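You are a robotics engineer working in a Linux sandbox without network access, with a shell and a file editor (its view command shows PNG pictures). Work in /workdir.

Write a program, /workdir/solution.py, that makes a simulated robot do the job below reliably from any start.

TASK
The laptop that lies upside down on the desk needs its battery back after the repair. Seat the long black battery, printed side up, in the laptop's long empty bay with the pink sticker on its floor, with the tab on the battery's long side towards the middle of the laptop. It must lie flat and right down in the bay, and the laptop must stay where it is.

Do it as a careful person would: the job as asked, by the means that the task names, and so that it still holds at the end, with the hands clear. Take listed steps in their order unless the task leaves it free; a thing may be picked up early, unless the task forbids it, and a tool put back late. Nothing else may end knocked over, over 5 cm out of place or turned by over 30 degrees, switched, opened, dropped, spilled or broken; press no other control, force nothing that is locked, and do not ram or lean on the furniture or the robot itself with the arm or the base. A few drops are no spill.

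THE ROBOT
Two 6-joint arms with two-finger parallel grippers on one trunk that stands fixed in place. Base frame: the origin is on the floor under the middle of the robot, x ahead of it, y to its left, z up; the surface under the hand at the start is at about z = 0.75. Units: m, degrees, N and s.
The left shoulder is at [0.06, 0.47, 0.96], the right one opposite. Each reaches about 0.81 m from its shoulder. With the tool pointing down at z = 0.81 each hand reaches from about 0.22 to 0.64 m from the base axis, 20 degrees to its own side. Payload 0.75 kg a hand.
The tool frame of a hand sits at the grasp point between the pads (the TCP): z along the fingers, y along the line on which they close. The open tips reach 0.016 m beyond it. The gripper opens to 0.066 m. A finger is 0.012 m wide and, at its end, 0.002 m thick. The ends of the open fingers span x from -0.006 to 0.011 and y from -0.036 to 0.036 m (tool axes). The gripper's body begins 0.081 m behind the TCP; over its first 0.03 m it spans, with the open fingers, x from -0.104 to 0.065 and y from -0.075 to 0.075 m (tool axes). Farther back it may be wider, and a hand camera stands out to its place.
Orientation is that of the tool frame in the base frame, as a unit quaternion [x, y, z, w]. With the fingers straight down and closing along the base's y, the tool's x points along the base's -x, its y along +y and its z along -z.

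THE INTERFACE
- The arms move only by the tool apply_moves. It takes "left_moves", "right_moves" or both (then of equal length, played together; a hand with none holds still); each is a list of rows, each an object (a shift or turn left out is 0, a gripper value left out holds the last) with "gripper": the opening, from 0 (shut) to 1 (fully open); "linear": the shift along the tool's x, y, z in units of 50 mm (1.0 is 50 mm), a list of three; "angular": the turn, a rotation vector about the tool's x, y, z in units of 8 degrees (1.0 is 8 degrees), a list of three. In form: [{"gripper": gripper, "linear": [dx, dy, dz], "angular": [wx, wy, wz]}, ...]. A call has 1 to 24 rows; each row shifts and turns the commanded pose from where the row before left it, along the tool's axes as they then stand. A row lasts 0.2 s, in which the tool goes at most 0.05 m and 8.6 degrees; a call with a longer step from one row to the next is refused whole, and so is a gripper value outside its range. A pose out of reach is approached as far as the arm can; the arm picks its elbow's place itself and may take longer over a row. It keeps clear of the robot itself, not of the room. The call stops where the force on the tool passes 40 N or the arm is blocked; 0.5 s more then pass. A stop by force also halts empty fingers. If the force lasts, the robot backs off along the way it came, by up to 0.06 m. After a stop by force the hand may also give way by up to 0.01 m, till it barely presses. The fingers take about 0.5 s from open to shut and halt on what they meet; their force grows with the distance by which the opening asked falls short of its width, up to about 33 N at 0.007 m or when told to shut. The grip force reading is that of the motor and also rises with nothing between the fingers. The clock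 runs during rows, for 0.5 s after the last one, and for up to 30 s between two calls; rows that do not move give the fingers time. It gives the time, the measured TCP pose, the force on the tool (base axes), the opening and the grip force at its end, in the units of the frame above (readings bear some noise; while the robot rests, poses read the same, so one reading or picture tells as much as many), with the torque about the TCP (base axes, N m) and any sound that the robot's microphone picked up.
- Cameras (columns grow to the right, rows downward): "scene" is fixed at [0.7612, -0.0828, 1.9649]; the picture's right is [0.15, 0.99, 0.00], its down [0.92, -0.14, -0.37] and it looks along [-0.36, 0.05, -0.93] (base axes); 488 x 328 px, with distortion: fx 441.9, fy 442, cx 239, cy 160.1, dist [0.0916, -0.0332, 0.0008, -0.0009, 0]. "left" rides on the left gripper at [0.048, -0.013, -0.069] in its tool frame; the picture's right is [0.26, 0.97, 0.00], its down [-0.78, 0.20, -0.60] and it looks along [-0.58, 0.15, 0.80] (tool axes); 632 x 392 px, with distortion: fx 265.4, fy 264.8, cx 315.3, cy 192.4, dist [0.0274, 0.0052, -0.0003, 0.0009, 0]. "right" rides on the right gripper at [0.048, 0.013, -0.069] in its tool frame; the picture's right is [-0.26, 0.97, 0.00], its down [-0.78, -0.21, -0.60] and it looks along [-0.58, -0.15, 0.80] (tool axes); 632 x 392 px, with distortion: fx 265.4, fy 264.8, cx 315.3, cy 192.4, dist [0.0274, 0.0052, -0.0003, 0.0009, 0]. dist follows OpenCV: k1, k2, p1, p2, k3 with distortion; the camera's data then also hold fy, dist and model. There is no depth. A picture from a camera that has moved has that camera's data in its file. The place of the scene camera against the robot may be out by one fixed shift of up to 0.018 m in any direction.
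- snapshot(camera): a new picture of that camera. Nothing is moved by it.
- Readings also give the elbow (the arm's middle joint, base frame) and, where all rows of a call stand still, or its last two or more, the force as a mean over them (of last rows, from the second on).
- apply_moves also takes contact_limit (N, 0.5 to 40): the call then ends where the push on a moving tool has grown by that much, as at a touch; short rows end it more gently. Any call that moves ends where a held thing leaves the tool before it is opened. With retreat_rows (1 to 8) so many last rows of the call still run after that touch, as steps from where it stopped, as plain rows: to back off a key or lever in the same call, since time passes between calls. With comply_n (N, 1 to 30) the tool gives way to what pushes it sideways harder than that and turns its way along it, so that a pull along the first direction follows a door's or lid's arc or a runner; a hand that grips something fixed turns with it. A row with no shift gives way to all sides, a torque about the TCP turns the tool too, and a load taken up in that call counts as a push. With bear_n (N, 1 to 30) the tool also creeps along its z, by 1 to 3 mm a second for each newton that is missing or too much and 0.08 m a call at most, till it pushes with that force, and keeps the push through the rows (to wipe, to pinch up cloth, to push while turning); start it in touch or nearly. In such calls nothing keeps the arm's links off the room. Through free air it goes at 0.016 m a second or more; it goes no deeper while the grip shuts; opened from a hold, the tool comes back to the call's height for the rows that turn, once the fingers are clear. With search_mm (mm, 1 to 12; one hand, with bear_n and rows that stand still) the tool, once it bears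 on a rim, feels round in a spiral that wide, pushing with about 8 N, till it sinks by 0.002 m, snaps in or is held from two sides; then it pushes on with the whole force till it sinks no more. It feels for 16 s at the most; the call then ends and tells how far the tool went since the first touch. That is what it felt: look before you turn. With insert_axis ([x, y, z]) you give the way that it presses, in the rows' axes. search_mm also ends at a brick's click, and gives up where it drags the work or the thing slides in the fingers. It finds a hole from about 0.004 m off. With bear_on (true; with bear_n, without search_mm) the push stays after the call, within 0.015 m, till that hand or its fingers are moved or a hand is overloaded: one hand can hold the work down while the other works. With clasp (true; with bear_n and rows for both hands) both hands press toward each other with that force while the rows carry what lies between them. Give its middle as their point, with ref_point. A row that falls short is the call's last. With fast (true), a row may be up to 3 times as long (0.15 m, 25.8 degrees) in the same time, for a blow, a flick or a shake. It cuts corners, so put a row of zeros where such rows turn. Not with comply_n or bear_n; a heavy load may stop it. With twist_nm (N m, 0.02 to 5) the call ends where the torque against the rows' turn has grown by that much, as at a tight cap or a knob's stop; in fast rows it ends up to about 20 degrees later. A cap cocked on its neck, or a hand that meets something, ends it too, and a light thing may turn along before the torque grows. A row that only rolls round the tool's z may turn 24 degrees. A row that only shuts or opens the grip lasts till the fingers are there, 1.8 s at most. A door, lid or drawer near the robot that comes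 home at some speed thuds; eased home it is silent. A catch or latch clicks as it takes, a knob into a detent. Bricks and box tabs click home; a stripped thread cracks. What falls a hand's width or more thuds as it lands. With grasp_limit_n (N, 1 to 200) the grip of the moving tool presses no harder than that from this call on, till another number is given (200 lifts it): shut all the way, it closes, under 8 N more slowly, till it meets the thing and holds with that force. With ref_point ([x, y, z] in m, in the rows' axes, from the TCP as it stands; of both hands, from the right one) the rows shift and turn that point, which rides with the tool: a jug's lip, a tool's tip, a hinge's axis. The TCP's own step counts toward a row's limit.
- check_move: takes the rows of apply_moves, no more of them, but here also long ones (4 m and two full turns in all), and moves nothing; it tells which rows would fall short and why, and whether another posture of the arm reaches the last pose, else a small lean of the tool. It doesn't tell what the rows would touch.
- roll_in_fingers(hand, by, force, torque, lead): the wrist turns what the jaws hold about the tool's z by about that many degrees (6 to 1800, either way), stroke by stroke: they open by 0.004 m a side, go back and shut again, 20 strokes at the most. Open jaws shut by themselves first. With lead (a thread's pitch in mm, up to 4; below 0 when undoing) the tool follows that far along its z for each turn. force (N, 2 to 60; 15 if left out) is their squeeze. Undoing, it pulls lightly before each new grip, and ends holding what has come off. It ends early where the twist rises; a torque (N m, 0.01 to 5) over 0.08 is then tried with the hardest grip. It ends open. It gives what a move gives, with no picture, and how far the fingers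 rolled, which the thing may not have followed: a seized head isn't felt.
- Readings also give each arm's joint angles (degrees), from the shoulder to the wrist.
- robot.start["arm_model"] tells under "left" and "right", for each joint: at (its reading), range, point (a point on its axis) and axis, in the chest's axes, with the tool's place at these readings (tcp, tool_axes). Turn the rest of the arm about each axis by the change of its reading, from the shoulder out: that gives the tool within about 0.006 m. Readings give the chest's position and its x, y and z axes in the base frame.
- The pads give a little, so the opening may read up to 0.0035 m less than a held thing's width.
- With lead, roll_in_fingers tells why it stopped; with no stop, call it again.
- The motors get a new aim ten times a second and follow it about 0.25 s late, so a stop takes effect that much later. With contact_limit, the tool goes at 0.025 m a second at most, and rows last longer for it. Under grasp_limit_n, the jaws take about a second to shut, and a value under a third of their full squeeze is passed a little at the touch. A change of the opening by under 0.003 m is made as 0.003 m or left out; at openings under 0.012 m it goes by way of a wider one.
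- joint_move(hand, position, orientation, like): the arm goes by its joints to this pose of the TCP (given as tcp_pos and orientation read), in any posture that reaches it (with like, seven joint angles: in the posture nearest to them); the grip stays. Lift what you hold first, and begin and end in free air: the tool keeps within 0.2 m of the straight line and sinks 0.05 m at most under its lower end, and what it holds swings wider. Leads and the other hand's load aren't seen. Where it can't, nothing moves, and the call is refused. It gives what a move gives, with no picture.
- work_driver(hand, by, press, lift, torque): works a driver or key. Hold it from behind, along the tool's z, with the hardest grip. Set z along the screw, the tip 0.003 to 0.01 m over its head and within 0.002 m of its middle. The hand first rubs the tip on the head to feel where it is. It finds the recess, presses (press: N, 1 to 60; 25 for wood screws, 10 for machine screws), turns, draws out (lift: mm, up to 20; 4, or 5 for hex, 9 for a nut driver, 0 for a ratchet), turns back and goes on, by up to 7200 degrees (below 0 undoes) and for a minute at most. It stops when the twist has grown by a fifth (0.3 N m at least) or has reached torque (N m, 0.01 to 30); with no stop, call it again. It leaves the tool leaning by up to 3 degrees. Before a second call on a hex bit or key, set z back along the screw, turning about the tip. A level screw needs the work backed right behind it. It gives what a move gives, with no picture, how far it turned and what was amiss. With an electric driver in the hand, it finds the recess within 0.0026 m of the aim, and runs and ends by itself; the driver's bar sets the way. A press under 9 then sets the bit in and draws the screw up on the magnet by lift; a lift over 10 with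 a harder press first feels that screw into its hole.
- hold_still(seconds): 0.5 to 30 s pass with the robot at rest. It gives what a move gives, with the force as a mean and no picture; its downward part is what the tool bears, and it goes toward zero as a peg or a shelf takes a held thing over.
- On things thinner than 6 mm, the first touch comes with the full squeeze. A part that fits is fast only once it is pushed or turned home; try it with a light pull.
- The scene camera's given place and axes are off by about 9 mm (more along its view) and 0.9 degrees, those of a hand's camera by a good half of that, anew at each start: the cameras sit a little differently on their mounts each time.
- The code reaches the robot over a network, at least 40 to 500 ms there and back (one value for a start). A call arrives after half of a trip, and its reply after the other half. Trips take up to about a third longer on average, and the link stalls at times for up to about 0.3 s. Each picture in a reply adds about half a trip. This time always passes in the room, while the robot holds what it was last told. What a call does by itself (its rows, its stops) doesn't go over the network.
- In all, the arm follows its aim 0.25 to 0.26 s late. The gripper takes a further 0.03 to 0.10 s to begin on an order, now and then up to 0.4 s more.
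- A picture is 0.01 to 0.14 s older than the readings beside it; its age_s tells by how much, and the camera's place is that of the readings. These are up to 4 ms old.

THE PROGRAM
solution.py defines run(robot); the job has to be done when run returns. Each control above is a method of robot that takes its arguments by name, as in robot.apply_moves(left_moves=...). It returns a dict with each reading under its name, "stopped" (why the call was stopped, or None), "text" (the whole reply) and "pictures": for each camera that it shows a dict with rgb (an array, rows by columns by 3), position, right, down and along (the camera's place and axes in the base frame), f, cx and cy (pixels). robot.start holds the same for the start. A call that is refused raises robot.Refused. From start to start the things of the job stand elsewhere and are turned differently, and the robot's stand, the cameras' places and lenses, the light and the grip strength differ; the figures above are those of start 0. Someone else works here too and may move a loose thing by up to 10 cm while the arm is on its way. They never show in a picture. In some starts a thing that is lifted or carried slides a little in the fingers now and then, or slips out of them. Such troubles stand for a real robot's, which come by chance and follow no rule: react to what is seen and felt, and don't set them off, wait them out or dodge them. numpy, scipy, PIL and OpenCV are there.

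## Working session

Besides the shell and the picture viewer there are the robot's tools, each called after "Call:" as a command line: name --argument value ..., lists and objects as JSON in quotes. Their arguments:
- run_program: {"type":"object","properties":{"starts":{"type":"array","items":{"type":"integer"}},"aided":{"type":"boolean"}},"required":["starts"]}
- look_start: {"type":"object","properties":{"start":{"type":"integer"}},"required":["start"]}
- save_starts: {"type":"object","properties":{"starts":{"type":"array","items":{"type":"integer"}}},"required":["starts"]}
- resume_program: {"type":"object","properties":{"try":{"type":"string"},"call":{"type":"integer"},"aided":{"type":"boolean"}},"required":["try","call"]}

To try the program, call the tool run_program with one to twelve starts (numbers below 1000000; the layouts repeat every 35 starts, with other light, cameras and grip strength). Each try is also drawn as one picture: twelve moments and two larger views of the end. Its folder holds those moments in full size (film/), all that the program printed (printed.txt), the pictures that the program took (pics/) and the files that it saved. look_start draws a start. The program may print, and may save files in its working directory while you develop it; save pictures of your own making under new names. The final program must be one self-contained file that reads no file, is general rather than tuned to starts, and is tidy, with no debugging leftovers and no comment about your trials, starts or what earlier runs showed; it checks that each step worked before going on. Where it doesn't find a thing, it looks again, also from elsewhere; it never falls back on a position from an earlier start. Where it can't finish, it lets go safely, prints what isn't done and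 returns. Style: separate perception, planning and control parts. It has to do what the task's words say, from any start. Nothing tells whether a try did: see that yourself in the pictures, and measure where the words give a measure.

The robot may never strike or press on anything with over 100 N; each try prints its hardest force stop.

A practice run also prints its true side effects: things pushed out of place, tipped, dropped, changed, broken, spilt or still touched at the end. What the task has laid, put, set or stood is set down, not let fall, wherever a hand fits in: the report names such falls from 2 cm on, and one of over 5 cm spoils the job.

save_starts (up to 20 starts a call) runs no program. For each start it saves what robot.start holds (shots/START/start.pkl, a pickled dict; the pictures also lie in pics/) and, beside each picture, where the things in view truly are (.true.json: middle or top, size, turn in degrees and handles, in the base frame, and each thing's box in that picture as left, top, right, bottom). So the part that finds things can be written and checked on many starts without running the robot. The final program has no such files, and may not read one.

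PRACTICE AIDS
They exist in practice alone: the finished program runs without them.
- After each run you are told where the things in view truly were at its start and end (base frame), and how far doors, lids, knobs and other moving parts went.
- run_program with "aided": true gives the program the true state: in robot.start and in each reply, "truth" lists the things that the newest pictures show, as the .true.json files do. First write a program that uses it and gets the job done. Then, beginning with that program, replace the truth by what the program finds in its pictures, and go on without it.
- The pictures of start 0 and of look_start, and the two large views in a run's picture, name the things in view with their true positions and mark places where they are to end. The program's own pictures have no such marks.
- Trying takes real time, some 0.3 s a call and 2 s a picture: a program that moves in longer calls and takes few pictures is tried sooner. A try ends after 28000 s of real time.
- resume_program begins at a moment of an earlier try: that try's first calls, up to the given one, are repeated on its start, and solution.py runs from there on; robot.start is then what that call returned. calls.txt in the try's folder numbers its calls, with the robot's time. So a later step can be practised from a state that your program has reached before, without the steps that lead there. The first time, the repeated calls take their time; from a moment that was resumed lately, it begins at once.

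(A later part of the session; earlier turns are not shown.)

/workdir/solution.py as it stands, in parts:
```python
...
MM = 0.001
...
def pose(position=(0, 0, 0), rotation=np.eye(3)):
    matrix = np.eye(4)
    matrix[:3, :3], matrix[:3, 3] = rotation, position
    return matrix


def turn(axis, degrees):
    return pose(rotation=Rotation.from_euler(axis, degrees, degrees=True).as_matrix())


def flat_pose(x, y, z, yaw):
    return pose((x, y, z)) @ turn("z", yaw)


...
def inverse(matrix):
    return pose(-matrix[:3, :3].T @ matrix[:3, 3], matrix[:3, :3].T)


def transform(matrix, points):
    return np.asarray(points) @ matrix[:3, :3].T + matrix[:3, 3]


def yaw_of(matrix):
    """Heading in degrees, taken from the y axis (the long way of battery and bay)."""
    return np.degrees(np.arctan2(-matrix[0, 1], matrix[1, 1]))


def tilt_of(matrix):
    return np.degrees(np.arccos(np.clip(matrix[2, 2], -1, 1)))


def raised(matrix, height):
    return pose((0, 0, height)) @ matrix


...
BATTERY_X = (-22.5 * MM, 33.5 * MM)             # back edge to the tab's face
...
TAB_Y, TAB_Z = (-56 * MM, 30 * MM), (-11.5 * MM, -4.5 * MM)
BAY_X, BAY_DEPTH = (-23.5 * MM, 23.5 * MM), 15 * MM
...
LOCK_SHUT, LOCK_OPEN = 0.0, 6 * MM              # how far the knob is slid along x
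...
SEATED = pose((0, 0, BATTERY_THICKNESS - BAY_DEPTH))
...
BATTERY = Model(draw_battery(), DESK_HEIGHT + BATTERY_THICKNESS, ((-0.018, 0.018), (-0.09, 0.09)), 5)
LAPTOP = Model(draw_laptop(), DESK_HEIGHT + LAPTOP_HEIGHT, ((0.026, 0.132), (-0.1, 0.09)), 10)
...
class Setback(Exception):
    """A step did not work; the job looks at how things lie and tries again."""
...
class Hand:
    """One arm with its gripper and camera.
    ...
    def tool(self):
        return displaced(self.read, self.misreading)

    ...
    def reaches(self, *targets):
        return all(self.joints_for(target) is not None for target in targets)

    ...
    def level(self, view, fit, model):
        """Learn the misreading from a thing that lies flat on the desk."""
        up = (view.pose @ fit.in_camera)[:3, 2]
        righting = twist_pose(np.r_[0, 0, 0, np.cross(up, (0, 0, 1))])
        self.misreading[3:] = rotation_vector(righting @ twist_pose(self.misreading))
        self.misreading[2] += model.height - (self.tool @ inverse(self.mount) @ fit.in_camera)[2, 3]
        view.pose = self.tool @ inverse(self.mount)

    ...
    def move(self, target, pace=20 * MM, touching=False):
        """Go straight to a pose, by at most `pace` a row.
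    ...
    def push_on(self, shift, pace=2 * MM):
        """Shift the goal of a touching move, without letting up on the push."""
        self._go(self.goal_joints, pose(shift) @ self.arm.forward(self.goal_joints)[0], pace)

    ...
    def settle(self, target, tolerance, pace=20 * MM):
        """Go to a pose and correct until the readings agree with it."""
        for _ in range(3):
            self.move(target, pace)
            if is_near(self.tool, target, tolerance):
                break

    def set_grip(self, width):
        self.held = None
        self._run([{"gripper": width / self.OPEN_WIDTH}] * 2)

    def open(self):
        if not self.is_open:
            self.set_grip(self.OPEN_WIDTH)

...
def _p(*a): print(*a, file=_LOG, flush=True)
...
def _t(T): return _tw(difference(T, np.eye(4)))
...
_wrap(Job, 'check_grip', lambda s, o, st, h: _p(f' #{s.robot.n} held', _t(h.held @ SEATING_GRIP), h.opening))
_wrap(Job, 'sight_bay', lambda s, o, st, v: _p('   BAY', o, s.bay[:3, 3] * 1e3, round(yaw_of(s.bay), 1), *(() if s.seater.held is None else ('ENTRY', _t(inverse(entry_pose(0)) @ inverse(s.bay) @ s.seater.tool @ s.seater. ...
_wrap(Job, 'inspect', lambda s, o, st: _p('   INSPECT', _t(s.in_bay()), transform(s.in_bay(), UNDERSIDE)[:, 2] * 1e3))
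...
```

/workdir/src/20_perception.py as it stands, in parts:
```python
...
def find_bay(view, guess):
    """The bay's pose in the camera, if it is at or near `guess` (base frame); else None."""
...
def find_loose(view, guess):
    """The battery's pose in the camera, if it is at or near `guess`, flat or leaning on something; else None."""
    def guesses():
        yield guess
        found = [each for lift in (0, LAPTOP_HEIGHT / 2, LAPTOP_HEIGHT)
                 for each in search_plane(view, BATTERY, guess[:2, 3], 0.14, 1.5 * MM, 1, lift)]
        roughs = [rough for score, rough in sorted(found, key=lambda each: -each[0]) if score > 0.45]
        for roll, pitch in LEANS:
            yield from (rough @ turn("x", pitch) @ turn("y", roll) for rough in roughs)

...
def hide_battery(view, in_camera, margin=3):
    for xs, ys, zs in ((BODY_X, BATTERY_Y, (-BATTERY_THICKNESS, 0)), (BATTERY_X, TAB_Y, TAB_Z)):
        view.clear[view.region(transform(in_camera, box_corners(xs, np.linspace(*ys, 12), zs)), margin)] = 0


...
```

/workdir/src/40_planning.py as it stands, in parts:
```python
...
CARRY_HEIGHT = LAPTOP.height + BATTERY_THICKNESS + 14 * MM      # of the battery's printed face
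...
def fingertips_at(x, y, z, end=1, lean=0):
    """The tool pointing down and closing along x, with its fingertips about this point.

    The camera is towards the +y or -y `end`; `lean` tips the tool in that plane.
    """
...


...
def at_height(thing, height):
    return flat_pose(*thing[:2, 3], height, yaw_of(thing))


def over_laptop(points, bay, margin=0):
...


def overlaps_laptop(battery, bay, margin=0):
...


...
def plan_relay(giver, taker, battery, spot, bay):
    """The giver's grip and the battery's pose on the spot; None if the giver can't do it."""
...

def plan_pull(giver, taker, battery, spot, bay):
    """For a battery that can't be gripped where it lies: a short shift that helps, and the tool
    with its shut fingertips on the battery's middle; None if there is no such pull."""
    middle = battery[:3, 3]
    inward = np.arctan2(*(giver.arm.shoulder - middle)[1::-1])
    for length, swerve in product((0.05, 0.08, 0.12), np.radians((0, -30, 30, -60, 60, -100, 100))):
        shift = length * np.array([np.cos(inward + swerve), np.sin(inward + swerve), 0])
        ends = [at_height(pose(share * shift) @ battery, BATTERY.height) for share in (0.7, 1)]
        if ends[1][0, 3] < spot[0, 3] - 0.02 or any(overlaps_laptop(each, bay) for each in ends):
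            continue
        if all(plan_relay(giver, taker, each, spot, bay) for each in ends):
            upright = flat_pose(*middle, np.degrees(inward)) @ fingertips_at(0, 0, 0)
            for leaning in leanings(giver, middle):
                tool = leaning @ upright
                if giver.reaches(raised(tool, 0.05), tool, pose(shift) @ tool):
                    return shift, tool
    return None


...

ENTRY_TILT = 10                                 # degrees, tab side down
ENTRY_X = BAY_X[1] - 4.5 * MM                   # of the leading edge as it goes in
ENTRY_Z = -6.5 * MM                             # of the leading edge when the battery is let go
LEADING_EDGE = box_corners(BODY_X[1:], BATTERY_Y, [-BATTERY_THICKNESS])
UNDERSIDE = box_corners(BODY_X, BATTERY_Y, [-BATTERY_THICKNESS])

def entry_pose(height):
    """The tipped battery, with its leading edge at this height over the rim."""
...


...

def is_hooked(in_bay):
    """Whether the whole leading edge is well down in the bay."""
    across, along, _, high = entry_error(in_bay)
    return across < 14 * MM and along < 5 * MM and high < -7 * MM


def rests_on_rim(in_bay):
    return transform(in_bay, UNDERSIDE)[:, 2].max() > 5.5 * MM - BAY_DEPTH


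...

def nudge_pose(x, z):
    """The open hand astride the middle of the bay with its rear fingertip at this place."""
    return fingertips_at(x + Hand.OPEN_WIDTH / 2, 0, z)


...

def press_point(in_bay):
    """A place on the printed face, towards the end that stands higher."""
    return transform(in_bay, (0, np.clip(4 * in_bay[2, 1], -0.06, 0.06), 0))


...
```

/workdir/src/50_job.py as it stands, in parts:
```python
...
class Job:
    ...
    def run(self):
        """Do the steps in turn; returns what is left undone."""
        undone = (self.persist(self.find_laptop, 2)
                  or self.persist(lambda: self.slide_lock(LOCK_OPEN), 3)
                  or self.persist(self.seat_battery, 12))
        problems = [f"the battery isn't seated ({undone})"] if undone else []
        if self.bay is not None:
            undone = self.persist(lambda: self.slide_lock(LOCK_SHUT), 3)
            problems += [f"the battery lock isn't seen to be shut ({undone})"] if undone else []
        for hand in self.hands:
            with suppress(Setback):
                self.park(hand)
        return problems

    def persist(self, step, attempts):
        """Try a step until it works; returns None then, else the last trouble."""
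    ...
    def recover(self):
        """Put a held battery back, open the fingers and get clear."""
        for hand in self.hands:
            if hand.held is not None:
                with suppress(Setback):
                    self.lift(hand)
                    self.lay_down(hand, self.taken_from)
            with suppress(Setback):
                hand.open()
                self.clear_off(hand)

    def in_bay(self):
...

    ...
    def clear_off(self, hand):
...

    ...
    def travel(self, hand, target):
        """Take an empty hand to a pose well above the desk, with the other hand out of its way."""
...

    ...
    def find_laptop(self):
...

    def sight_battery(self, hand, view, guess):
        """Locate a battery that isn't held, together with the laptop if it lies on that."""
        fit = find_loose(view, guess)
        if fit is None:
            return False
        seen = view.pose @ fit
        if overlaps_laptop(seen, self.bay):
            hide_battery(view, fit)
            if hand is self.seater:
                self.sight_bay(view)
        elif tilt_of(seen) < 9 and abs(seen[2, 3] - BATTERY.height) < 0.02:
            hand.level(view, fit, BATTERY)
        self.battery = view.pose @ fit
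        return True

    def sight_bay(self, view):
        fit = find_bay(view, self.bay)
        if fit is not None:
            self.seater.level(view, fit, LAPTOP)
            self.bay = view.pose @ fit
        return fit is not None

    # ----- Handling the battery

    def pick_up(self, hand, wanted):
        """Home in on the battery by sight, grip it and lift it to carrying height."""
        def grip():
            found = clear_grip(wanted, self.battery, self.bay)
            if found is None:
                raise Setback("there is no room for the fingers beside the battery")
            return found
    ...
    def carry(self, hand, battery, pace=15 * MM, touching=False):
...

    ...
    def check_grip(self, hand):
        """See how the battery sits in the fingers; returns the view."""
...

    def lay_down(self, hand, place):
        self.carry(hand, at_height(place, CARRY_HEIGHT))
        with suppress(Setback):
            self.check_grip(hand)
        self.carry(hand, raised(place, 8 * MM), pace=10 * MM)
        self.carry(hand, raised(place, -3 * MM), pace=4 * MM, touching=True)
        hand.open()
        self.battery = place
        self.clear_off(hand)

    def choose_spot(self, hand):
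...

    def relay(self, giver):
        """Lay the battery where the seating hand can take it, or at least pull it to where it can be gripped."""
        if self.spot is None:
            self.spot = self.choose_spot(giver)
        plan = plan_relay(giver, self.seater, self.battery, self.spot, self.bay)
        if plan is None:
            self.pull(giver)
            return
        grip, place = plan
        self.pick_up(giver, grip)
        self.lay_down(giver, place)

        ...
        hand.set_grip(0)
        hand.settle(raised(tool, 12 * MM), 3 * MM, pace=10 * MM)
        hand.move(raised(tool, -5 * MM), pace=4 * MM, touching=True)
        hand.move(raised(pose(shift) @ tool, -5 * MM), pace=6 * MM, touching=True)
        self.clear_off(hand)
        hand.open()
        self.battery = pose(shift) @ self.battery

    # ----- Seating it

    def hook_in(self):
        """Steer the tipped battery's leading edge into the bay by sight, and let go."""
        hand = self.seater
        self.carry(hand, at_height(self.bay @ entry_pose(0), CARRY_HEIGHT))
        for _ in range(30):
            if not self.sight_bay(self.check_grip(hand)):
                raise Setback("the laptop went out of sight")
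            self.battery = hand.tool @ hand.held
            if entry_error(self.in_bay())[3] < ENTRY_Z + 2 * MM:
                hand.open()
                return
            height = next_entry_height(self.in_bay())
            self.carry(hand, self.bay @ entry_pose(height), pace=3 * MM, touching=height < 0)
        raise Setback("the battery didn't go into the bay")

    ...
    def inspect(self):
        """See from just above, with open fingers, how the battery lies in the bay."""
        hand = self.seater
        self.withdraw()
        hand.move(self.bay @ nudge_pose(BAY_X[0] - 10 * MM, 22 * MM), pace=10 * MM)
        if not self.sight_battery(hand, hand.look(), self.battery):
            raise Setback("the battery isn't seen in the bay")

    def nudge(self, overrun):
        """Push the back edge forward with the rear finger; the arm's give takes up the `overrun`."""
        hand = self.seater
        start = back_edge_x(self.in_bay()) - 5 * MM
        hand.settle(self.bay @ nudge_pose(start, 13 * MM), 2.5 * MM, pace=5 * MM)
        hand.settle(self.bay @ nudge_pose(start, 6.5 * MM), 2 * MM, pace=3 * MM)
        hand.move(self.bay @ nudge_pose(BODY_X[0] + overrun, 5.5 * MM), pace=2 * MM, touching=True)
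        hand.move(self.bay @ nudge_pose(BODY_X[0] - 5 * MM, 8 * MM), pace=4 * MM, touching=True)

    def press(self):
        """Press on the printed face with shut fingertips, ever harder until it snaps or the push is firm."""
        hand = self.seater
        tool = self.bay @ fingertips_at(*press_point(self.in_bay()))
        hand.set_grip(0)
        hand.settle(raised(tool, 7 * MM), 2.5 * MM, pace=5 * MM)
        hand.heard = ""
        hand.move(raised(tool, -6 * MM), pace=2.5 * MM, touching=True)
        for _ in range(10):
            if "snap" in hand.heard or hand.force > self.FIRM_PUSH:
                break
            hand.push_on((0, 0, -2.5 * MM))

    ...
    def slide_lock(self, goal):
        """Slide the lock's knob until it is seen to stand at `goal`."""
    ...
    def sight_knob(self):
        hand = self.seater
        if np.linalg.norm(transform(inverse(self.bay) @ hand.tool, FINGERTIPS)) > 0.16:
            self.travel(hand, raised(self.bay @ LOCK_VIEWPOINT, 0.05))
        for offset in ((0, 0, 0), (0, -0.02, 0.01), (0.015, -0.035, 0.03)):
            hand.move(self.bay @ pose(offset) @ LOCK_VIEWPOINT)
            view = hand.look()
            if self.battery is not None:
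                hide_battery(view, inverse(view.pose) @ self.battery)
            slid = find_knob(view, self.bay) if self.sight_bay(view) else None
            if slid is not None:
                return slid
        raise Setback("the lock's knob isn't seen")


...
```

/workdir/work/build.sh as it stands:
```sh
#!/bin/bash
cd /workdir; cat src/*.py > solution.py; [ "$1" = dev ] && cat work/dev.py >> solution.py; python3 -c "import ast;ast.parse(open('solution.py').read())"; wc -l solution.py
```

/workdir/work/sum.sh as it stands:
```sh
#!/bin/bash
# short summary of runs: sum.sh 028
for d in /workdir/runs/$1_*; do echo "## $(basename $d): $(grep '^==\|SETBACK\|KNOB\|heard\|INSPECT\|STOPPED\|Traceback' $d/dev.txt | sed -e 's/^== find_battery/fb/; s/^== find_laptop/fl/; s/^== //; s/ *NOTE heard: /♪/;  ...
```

View /workdir/work/tmp.png

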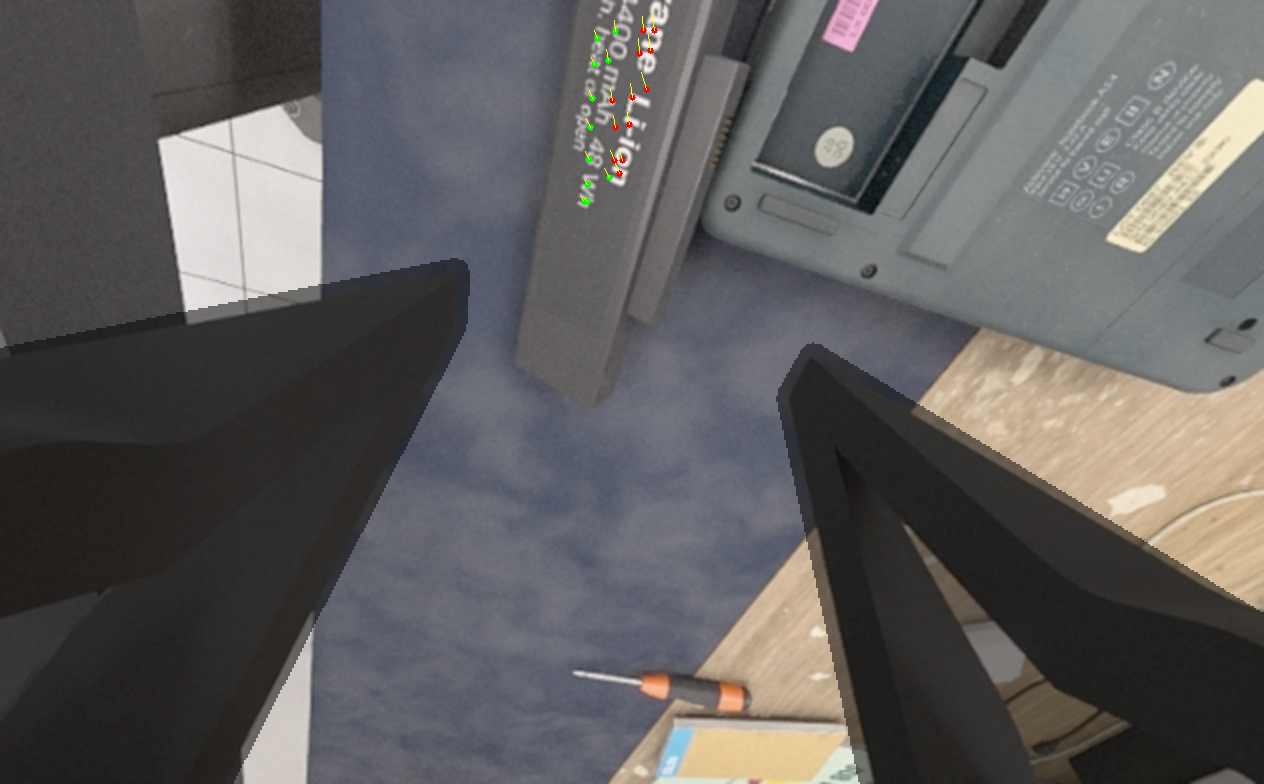

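```bash
cd /workdir; python3 - <<'E'
def sub(path, old, new):
    s=open(path).read(); assert s.count(old)==1,(path,old,s.count(old)); open(path,'w').write(s.replace(old,new))
def between(path, start, end, new):
    s=open(path).read(); a=s.index(start); b=s.index(end,a) if end else len(s); open(path,'w').write(s[:a]+new+s[b:])
sub('src/20_perception.py','0.14, 1.5 * MM, 1, lift)]','0.14, 1.5 * MM, 2, lift)]')
sub('src/20_perception.py','if score > 0.45]\n','if score > 0.45][:4]\n')
P='src/40_planning.py'
sub(P,'''def plan_pull(''','''def route(start, goal, bay):
    """The battery's poses on its way at carrying height.

    It crosses the laptop's edge end first: should it slip there, it lands aslant but can't roll over.
    """
    start, goal = (at_height(each, CARRY_HEIGHT) for each in (start, goal))
    inside = [over_laptop(each[:3, 3], bay, -0.015) for each in (start, goal)]
    dx, dy, _ = (goal - start)[:3, 3] @ bay[:3, :3]
    if inside[0] == inside[1] or np.hypot(dx, dy) < 0.04:
        return [goal]
    yaw = yaw_of(bay) - np.clip(np.degrees(np.arctan2(dx * np.sign(dy), abs(dy))), -38, 38)
    return [flat_pose(*each[:3, 3], yaw) for each in (start, goal)] + [goal]


def plan_pull(''')
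between(P,'ENTRY_TILT = 10','LEADING_EDGE =','''ENTRY_TILT = 10                                 # degrees, tab side down
ENTRY_X = BAY_X[1] - 6 * MM                     # of the leading edge; the front fingertip then fits the tab's notch
ENTRY_Z = -6 * MM                               # where the leading edge is steered to
RELEASE_Z = -3 * MM                             # below this, it is guided by the bay and can be let go
''')
between(P,'def is_hooked(','def rests_on_rim(','''def low_side(in_bay):
    """1 if the tab side lies lower than the back, else -1."""
    return 1 if in_bay[2, 0] < 0 else -1


def is_hooked(in_bay):
    """Whether the battery faces the right way and has a long edge down in the bay from end to end."""
    x, _, z = transform(in_bay, LEADING_EDGE * (low_side(in_bay), 1, 1)).T
    lined_up = abs(yaw_of(in_bay)) < 20 and abs(in_bay[1, 3]) < 8 * MM and np.abs(x).max() < BAY_X[1] + 6 * MM
    return lined_up and z.max() < -6 * MM


''')
between(P,'def nudge_pose(','def press_point(','''def astride(x, z, way=1):
    """The open hand astride the bay, with the fingertip that pushes along `way` (+x or -x) at this place."""
    return fingertips_at(x + way * Hand.OPEN_WIDTH / 2, 0, z)


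def high_face_x(in_bay):
    """Where the face on the battery's higher side is: its back or its tab."""
    return transform(in_bay, (BATTERY_X[low_side(in_bay) < 0], 0, TAB_Z[0]))[0]


''')
J='src/50_job.py'
sub(J,'self.persist(self.seat_battery, 12)','self.persist(self.seat_battery, 20)')
between(J,'    def sight_battery(','    # ----- Handling','''    def sight_battery(self, hand, view, guess):
        """Locate a battery that isn't held, together with the laptop if it lies on or against that."""
        fit = find_loose(view, guess)
        if fit is None:
            return False
        seen = view.pose @ fit
        if overlaps_laptop(seen, self.bay, margin=0.025):
            hide_battery(view, fit)
            self.sight_bay(hand, view)
        elif tilt_of(seen) < 9 and abs(seen[2, 3] - BATTERY.height) < 0.02:
            hand.level(view, fit, BATTERY)
        self.battery = view.pose @ fit
        return True

    def sight_bay(self, hand, view):
        fit = find_bay(view, self.bay)
        if fit is not None:
            hand.level(view, fit, LAPTOP)
            self.bay = view.pose @ fit
        return fit is not None

''')
sub(J,'self.sight_bay(self.check_grip(hand))','self.sight_bay(hand, self.check_grip(hand))')
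sub(J,'if self.sight_bay(view) else','if self.sight_bay(hand, view) else')
sub(J,'''    def lay_down(self, hand, place):
        self.carry(hand, at_height(place, CARRY_HEIGHT))
''','''    def ferry(self, hand, goal):
        """Carry the battery to above `goal`."""
        *by_way_of, last = route(self.battery, goal, self.bay)
        for waypoint in by_way_of:
            if hand.reaches(waypoint @ inverse(hand.held)):
                self.carry(hand, waypoint, pace=20 * MM)
        self.carry(hand, last, pace=20 * MM)

    def lay_down(self, hand, place):
        self.ferry(hand, place)
''')
between(J,'    def relay(self','    # ----- Seating it','''    def relay(self, finder):
        """Lay the battery where the seating hand can take it, or at least pull it to where it can be gripped."""
        if self.spot is None:
            self.spot = self.choose_spot(finder)
        givers = sorted(self.hands, key=lambda hand: hand is not finder)
        for giver in givers:
            plan = plan_relay(giver, self.seater, self.battery, self.spot, self.bay)
            if plan:
                grip, place = plan
                self.pick_up(giver, grip)
                return self.lay_down(giver, place)
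        for giver in givers:
            plan = plan_pull(giver, self.seater, self.battery, self.spot, self.bay)
            if plan:
                return self.pull(giver, *plan)
        raise Setback("the battery lies where it can't be gripped")

    def pull(self, hand, shift, tool):
        """Drag the battery over the desk under the shut fingertips."""
        self.travel(hand, raised(tool, 0.05))
        hand.set_grip(0)
        hand.settle(raised(tool, 10 * MM), 3 * MM, pace=10 * MM)
        hand.move(raised(tool, -10 * MM), pace=3 * MM, touching=True)
        hand.push_on(shift, pace=5 * MM)
        self.clear_off(hand)
        hand.open()
        self.battery = pose(shift) @ self.battery

''')
sub(J,'self.carry(hand, at_height(self.bay @ entry_pose(0), CARRY_HEIGHT))','self.ferry(hand, self.bay @ entry_pose(0))')
sub(J,'[3] < ENTRY_Z + 2 * MM:','[3] < RELEASE_Z:')
sub(J,'hand.move(self.bay @ nudge_pose(BAY_X[0] - 10 * MM, 22 * MM), pace=10 * MM)','hand.move(self.bay @ fingertips_at(0, 0, 28 * MM), pace=10 * MM)')
between(J,'    def nudge(self','    def press(self','''    def nudge(self, overrun):
        """Push the battery's high side off the rim with one finger; the arm's give takes up the `overrun`."""
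        hand, way = self.seater, low_side(self.in_bay())
        start, end = high_face_x(self.in_bay()) - way * 5 * MM, high_face_x(turn("y", way))
        hand.settle(self.bay @ astride(start, 24 * MM, way), 3 * MM, pace=8 * MM)
        hand.settle(self.bay @ astride(start, 6.5 * MM, way), 2 * MM, pace=4 * MM)
        hand.move(self.bay @ astride(end + way * overrun, 5.5 * MM, way), pace=2 * MM, touching=True)
        hand.move(self.bay @ astride(end - way * 5 * MM, 8 * MM, way), pace=4 * MM, touching=True)

''')
sub(P,'''def high_face_x(in_bay):
    """Where the face on the battery's higher side is: its back or its tab."""
    return transform(in_bay, (BATTERY_X[low_side(in_bay) < 0], 0, TAB_Z[0]))[0]
''','''def pushed_face_x(in_bay, way):
    """Where the face is that takes a push along `way`: the battery's back or its tab."""
    return transform(in_bay, (BATTERY_X[way < 0], 0, TAB_Z[0]))[0]
''')
sub(J,'high_face_x(self.in_bay()) - way * 5 * MM, high_face_x(turn("y", way))','pushed_face_x(self.in_bay(), way) - way * 5 * MM, pushed_face_x(SEATED, way)')
sub(J,'''                    self.lay_down(hand, self.taken_from)''','''                    self.lay_down(hand, self.taken_from)''')
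sub('work/dev.py',"lambda s, o, st, v: _p('   BAY'","lambda s, o, st, h, v: _p('   BAY'")
E
cat > work/exp13.py <<'E'
# drop harness: the seating hand lets go on its way (as a slip would), then the job has to recover
import random as _rnd
def _harness(r, drops):
    job=Job(r); job.find_laptop(); job.slide_lock(LOCK_OPEN)
    todo=list(drops)
    ferry0=Job.ferry
    def ferry(s,hand,goal):
        if hand is s.seater and todo and over_laptop(goal[:3,3],s.bay,-0.015):
            d=todo.pop(0)
            if isinstance(d,float):
                W=route(s.battery,goal,s.bay)
                if len(W)<3:
                    W=route(s.spot,goal,s.bay)
                    s.carry(hand,W[1],pace=20*MM)
                else: s.carry(hand,W[0],pace=20*MM)
                T=pose(d*(W[1]-W[0])[:3,3])@W[0]
            else:
                ferry0(s,hand,goal); T=at_height(s.bay@flat_pose(d[0]*MM,d[1]*MM,0,d[2]),CARRY_HEIGHT)
            s.carry(hand,T); s.sight_bay(hand,s.check_grip(hand)); s.battery=hand.tool@hand.held if hand.held is not None else s.battery
            _p('== DROP',d,_t(s.in_bay())); hand.open(); raise Setback('dropped on purpose')
        ferry0(s,hand,goal)
    Job.ferry=ferry
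    fb0=Job.find_battery
    def fb(s):
        h=fb0(s); _p('== LIES',_t(s.in_bay())); return h
    Job.find_battery=fb
    _p('RESULT',job.persist(job.seat_battery,len(drops)+6))
def experiment(r):
    _rnd.seed(int(r.start['left_tcp_pos'][0]*1e4))
    _harness(r,[round(x+_rnd.uniform(0,0.2),2) for x in (0.0,0.2,0.4,0.6,0.8)])
E
work/build.sh dev && cat work/exp13.py >> solution.py
```

```text
1619 solution.py
```

Call:
run_program --starts '[36,37,39]' --aided true

```text
start 36: the program ran to its end; ended at 332 s after 205 calls; force stops 0; side effects: battery latch was changed; picture: runs/030_start36/film.png
truly, at the start (base frame, m): laptop battery middle [0.462, -0.143, 0.759], turned -124.0 degrees; battery bay top [0.38, 0.128, 0.766], turned -90.0 degrees; case screw middle [0.356, 0.011, 0.777], turned -90.0 degrees; memory clip on the battery side middle [0.43, 0.17, 0.777], slid to 0.0 (shut 0.0, open 0.004); battery lock slider middle [0.411, 0.225, 0.777], slid to 0.0 (shut 0.0, open 0.006); blue memory module middle [0.465, 0.16, 0.775], turned -90.0 degrees; laptop middle [0.47, 0.168, 0.771], turned -90.0 degrees; laptop lid middle [0.47, 0.167, 0.754], turned to -0.0 degrees (shut 0.0, open 130.0); white antenna wire middle [0.524, 0.162, 0.782]; black antenna wire middle [0.528, 0.165, 0.782]; cross head screwdriver middle [0.474, -0.35, 0.758], turned -90.0 degrees; usb charger middle [0.654, -0.238, 0.764], turned 124.0 degrees; white usb plug middle [0.692, -0.213, 0.764], turned 124.0 degrees
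truly, at the end (base frame, m): laptop battery middle [0.386, 0.127, 0.775], turned -90.0 degrees; battery bay top [0.38, 0.127, 0.766], turned -90.0 degrees; memory clip on the battery side middle [0.43, 0.17, 0.777], slid to 0.0 (shut 0.0, open 0.004); blue memory module middle [0.465, 0.159, 0.775], turned -90.0 degrees; laptop lid middle [0.47, 0.167, 0.754], turned to -0.0 degrees (shut 0.0, open 130.0); laptop middle [0.47, 0.167, 0.771], turned -90.0 degrees; memory clip on the disk side middle [0.5, 0.17, 0.777], slid to 0.0 (shut 0.0, open 0.004); white antenna wire middle [0.524, 0.162, 0.782]; black antenna wire middle [0.528, 0.165, 0.782]; cross head screwdriver middle [0.474, -0.35, 0.758], turned -90.0 degrees; crumpled tissue middle [0.717, 0.065, 0.76]; brown notebook cover middle [0.586, -0.435, 0.765], turned to -0.0 degrees (shut 0.0, open 180.0); brown notebook middle [0.586, -0.435, 0.761], turned -78.0 degrees; green notebook cover middle [0.639, -0.485, 0.757], turned to -0.0 degrees (shut 0.0, open 180.0); green notebook middle [0.639, -0.485, 0.753], turned -94.0 degrees; hard disk middle [0.817, 0.139, 0.757], turned -99.0 degrees
truly, parts that move: memory clip on the battery side slides from 0 (shut) to 4 (open) mm: 0 at the start, 0 to 0 on the way, 0 at the end; battery lock slider slides from 0 (shut) to 6 (open) mm: 0 at the start, 0 to 6 on the way, 6 at the end; laptop lid turns from 0 (shut) to 130 (open) degrees: -0 at the start, -0 to -0 on the way, -0 at the end; brown notebook cover turns from 0 (shut) to 180 (open) degrees: -0 at the start, -0 to -0 on the way, -0 at the end; green notebook cover turns from 0 (shut) to 180 (open) degrees: -0 at the start, -0 to -0 on the way, -0 at the end; memory clip on the disk side slides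 from 0 (shut) to 4 (open) mm: 0 at the start, 0 to 0 on the way, 0 at the end
Setback: dropped on purpose.
Setback: dropped on purpose.
Setback: dropped on purpose.
Setback: dropped on purpose.
Setback: there is no room for the fingers beside the battery.
Setback: dropped on purpose.

start 37: the program ran to its end; ended at 837 s after 348 calls; force stops 0; side effects: battery latch was changed; picture: runs/030_start37/film.png
truly, at the start (base frame, m): laptop battery middle [0.433, -0.12, 0.759], turned 23.0 degrees; battery bay top [0.48, 0.128, 0.766], turned -90.0 degrees; battery lock slider middle [0.511, 0.225, 0.777], slid to 0.0 (shut 0.0, open 0.006); memory clip on the battery side middle [0.53, 0.17, 0.777], slid to 0.0 (shut 0.0, open 0.004); blue memory module middle [0.565, 0.16, 0.775], turned -90.0 degrees; laptop middle [0.57, 0.168, 0.771], turned -90.0 degrees; laptop lid middle [0.57, 0.167, 0.754], turned to -0.0 degrees (shut 0.0, open 130.0); cross head screwdriver middle [0.574, -0.35, 0.758], turned -90.0 degrees; white antenna wire middle [0.624, 0.162, 0.782]; black antenna wire middle [0.628, 0.165, 0.782]; usb charger middle [0.754, -0.238, 0.764], turned 124.0 degrees; white usb plug middle [0.792, -0.213, 0.764], turned 124.0 degrees
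truly, at the end (base frame, m): laptop battery middle [0.394, 0.026, 0.777], turned -120.0 degrees; battery bay top [0.48, 0.127, 0.766], turned -90.0 degrees; cross head screwdriver middle [0.574, -0.35, 0.758], turned -90.0 degrees; battery lock slider middle [0.517, 0.225, 0.777], slid to 0.006 (shut 0.0, open 0.006); memory clip on the battery side middle [0.53, 0.17, 0.777], slid to 0.0 (shut 0.0, open 0.004); blue memory module middle [0.565, 0.159, 0.775], turned -90.0 degrees; laptop middle [0.57, 0.167, 0.771], turned -90.0 degrees; usb charger middle [0.754, -0.238, 0.764], turned 124.0 degrees; laptop lid middle [0.57, 0.167, 0.754], turned to -0.0 degrees (shut 0.0, open 130.0); memory clip on the disk side middle [0.6, 0.17, 0.777], slid to 0.0 (shut 0.0, open 0.004); white antenna wire middle [0.624, 0.162, 0.782]; black antenna wire middle [0.629, 0.165, 0.782]; white usb plug middle [0.792, -0.213, 0.764], turned 124.0 degrees; brown notebook cover middle [0.686, -0.435, 0.765], turned to -0.0 degrees (shut 0.0, open 180.0); brown notebook middle [0.686, -0.435, 0.761], turned -78.0 degrees
truly, parts that move: battery lock slider slides from 0 (shut) to 6 (open) mm: 0 at the start, 0 to 6 on the way, 6 at the end; memory clip on the battery side slides from 0 (shut) to 4 (open) mm: 0 at the start, 0 to 0 on the way, 0 at the end; laptop lid turns from 0 (shut) to 130 (open) degrees: -0 at the start, -0 to -0 on the way, -0 at the end; brown notebook cover turns from 0 (shut) to 180 (open) degrees: -0 at the start, -0 to -0 on the way, -0 at the end; memory clip on the disk side slides from 0 (shut) to 4 (open) mm: 0 at the start, 0 to 0 on the way, 0 at the end; green notebook cover turns from 0 (shut) to 180 (open) degrees: -0 at the start, -0 to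 -0 on the way, -0 at the end
Setback: the battery has been moved.
Setback: dropped on purpose.
Setback: the battery wasn't found.
Setback: the battery wasn't found.
Setback: the battery wasn't found.
Setback: the battery wasn't found.
Setback: the battery wasn't found.
Setback: the battery wasn't found.
Setback: the battery wasn't found.
Setback: the battery wasn't found.
Setback: the battery wasn't found.

start 39: the program ran to its end; ended at 468 s after 280 calls; force stops 0; side effects: battery latch was changed; picture: runs/030_start39/film.png
truly, at the start (base frame, m): laptop battery middle [0.426, -0.109, 0.759], turned 156.0 degrees; battery bay top [0.48, 0.127, 0.766], turned -90.0 degrees; battery lock slider middle [0.511, 0.225, 0.777], slid to 0.0 (shut 0.0, open 0.006); blue memory module middle [0.565, 0.159, 0.775], turned -90.0 degrees; laptop middle [0.57, 0.167, 0.771], turned -90.0 degrees; laptop lid middle [0.57, 0.167, 0.754], turned to -0.0 degrees (shut 0.0, open 130.0); cross head screwdriver middle [0.573, -0.35, 0.758], turned -90.0 degrees
truly, at the end (base frame, m): laptop battery middle [0.487, 0.127, 0.775], turned -90.0 degrees; battery bay top [0.481, 0.127, 0.766], turned -90.0 degrees; memory clip on the battery side middle [0.531, 0.17, 0.777], slid to 0.0 (shut 0.0, open 0.004); blue memory module middle [0.566, 0.159, 0.775], turned -90.0 degrees; battery lock slider middle [0.518, 0.224, 0.777], slid to 0.006 (shut 0.0, open 0.006); laptop middle [0.571, 0.167, 0.771], turned -90.0 degrees; memory clip on the disk side middle [0.601, 0.17, 0.777], slid to 0.0 (shut 0.0, open 0.004); white antenna wire middle [0.625, 0.162, 0.782]; black antenna wire middle [0.629, 0.165, 0.782]; crumpled tissue middle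 [0.817, 0.064, 0.76]; cross head screwdriver middle [0.573, -0.35, 0.758], turned -90.0 degrees; brown notebook cover middle [0.686, -0.436, 0.765], turned to -0.0 degrees (shut 0.0, open 180.0); brown notebook middle [0.686, -0.435, 0.761], turned -78.0 degrees; green memory module middle [0.907, 0.098, 0.752], turned -45.0 degrees; hard disk middle [0.918, 0.138, 0.757], turned -99.0 degrees
truly, parts that move: battery lock slider slides from 0 (shut) to 6 (open) mm: 0 at the start, 0 to 6 on the way, 6 at the end; laptop lid turns from 0 (shut) to 130 (open) degrees: -0 at the start, -0 to -0 on the way, -0 at the end; brown notebook cover turns from 0 (shut) to 180 (open) degrees: -0 at the start, -0 to -0 on the way, -0 at the end; memory clip on the battery side slides from 0 (shut) to 4 (open) mm: 0 at the start, 0 to 0 on the way, 0 at the end; memory clip on the disk side slides from 0 (shut) to 4 (open) mm: 0 at the start, 0 to 0 on the way, 0 at the end
Setback: the battery went out of sight.
Setback: dropped on purpose.
Setback: dropped on purpose.
Setback: dropped on purpose.
Setback: the battery slipped out of the fingers.
Setback: the battery slipped out of the fingers.
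Setback: dropped on purpose.
Setback: the battery slipped out of the fingers.
```

```bash
cd /workdir; work/sum.sh 030 | sed 's/DROP/\nDROP/g'
```

```text
## 030_start36: fl slide_lock K-0.3 ♪click K5.8 fb LIES [ 90. -264.3 -13. -0. -0. -31.8] relay choose_spot pick_up lay_down fb LIES [-102.1 -136.3 -13. 0. 0. -3. ] pick_up hook_in 
DROP 0.1 [ -93.2 -124.7 37.5 -0. -0.1 -37.5] !! SETBACK dropped on purpose recover fb LIES [-115.2 -112.1 -12.7 0.1 0.3 -24.8] pick_up hook_in 
DROP 0.36 [-77.7 -72. 36.8 -0.6 0.1 -38.3] !! SETBACK dropped on purpose recover fb LIES [-90.8 -64.9 -0.2 -0.2 -12.4 -26.7] pick_up hook_in 
DROP 0.55 [-37.7 -31.5 34.8 -0.3 -0.3 -38. ] !! SETBACK dropped on purpose recover fb LIES [-94.5 -13.5 -10.3 -1.7 0.4 -8.8] pick_up hook_in 
DROP 0.71 [-29.9 3.6 36.2 -2.3 3.3 -39.2] !! SETBACK dropped on purpose recover fb LIES [-89.7 21. -12. -0.2 0.1 -7.5] pick_up !! SETBACK there is no room for the fingers beside the battery recover fb LIES [-89.8 21.6 -11.5 -0.1 0.5 -7.9] pick_up hook_in 
DROP 0.93 [-9.4 -9.9 33.4 2.6 4.6 39.1] !! SETBACK dropped on purpose recover fb LIES [-12.2 -10.9 19.9 -0.7 0.2 38.7] pick_up hook_in push_home I[-2.3 0.9 8.6 -0.1 9.2 -0.1] nudge I[ 0.6 0.3 3.8 -0.2 0.5 -0. ] press ♪snap I[ 0. -0.1 3.7 0.1 -0.1 0.1]  | Setback: dropped on purpose.
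## 030_start37: fl slide_lock K-0.3 ♪click K6.0 fb LIES [ -51.3 -254.5 -13. 0. -0. 107.8] relay choose_spot pick_up !! SETBACK the battery has been moved recover fb LIES [ -23. -335.3 -13. -0. -0. 105. ] relay pick_up lay_down fb LIES [-104.9 -114.4 -13. -0. 0. 5.3] pick_up hook_in 
DROP 0.18 [ -85.5 -105.5 28.3 2.5 -0.7 -37.8] !! SETBACK dropped on purpose recover fb !! SETBACK the battery wasn't found recover fb !! SETBACK the battery wasn't found recover fb !! SETBACK the battery wasn't found recover fb !! SETBACK the battery wasn't found recover fb !! SETBACK the battery wasn't found recover fb !! SETBACK the battery wasn't found recover fb !! SETBACK the battery wasn't found recover fb !! SETBACK the battery wasn't found recover fb !! SETBACK the battery wasn't found recover  | Setback: the battery wasn't found.
## 030_start39: fl slide_lock K-0.5 ♪click K5.5 fb LIES [ -85.2 -233.1 -13. -0. 0. -120.8] relay choose_spot pick_up lay_down fb LIES [-107.2 -106. -13. 0. 0. 6.8] pick_up !! SETBACK the battery went out of sight recover fb LIES [-105.3 -41. -13. -0. 0. 7.1] pick_up hook_in 
DROP 0.01 [-106.7 -44.9 33.7 0.1 -0.1 -38.1] !! SETBACK dropped on purpose recover fb LIES [-119.8 -42.9 -0.6 1.5 -6.5 -35.6] pick_up hook_in 
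DROP 0.28 [-86.8 -27.6 31.5 0.1 0.2 -37.9] !! SETBACK dropped on purpose recover fb LIES [-83.6 -36. 2.3 -0.8 -4.3 -28.6] pick_up hook_in 
DROP 0.55 [-41.9 -10.3 30.5 -0.6 1.7 -37.4] !! SETBACK dropped on purpose recover fb LIES [-87.1 2.5 -12. -0.4 0.5 -7.6] pick_up  STOPPED stopped in row 5 (left hand): the held thing left the tool; the commanded pose is now the measured one !! SETBACK the battery slipped out of the fingers recover fb LIES [-94.5 -10.9 -13. 0. -0. -3. ] pick_up hook_in  STOPPED stopped in row 1 (left hand): the held thing left the tool; the commanded pose is now the measured one !! SETBACK the battery slipped out of the fingers recover fb LIES [-91.1 1. 3. 3.7 -13.5 -33.2] pick_up hook_in 
DROP 0.96 [-5.4 11. 23.4 -0.9 -0.9 39. ] !! SETBACK dropped on purpose recover fb LIES [-5. 10.7 20. -1. -1.2 39.2] pick_up hook_in  STOPPED stopped in row 1 (left hand): the held thing left the tool; the commanded pose is now the measured one !! SETBACK the battery slipped out of the fingers recover fb LIES [-2.6 14.2 19.8 -0.8 -1.4 38.8] pick_up hook_in push_home I[-2.5 0.5 9. -0. 9.5 0. ] nudge I[ 0.8 -0.2 3.9 -0.2 0.6 -0. ] press ♪snap I[-0. 0. 4. -0. 0.6 -0. ]  | Setback: the battery slipped out of the fingers.
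```

```bash
cd /workdir; wc -l src/*.py; ls runs | tail -20
```

```text
   96 src/00_head.py
  207 src/10_models.py
  342 src/20_perception.py
  254 src/30_control.py
  237 src/40_planning.py
  400 src/50_job.py
 1536 total
024_start103
024_start104
025_start102
025_start103
025_start104
026_start102
026_start103
026_start104
027_start102
027_start103
027_start104
028_start35
028_start36
028_start37
028_start38
029_start35
029_start38
030_start36
030_start37
030_start39
```

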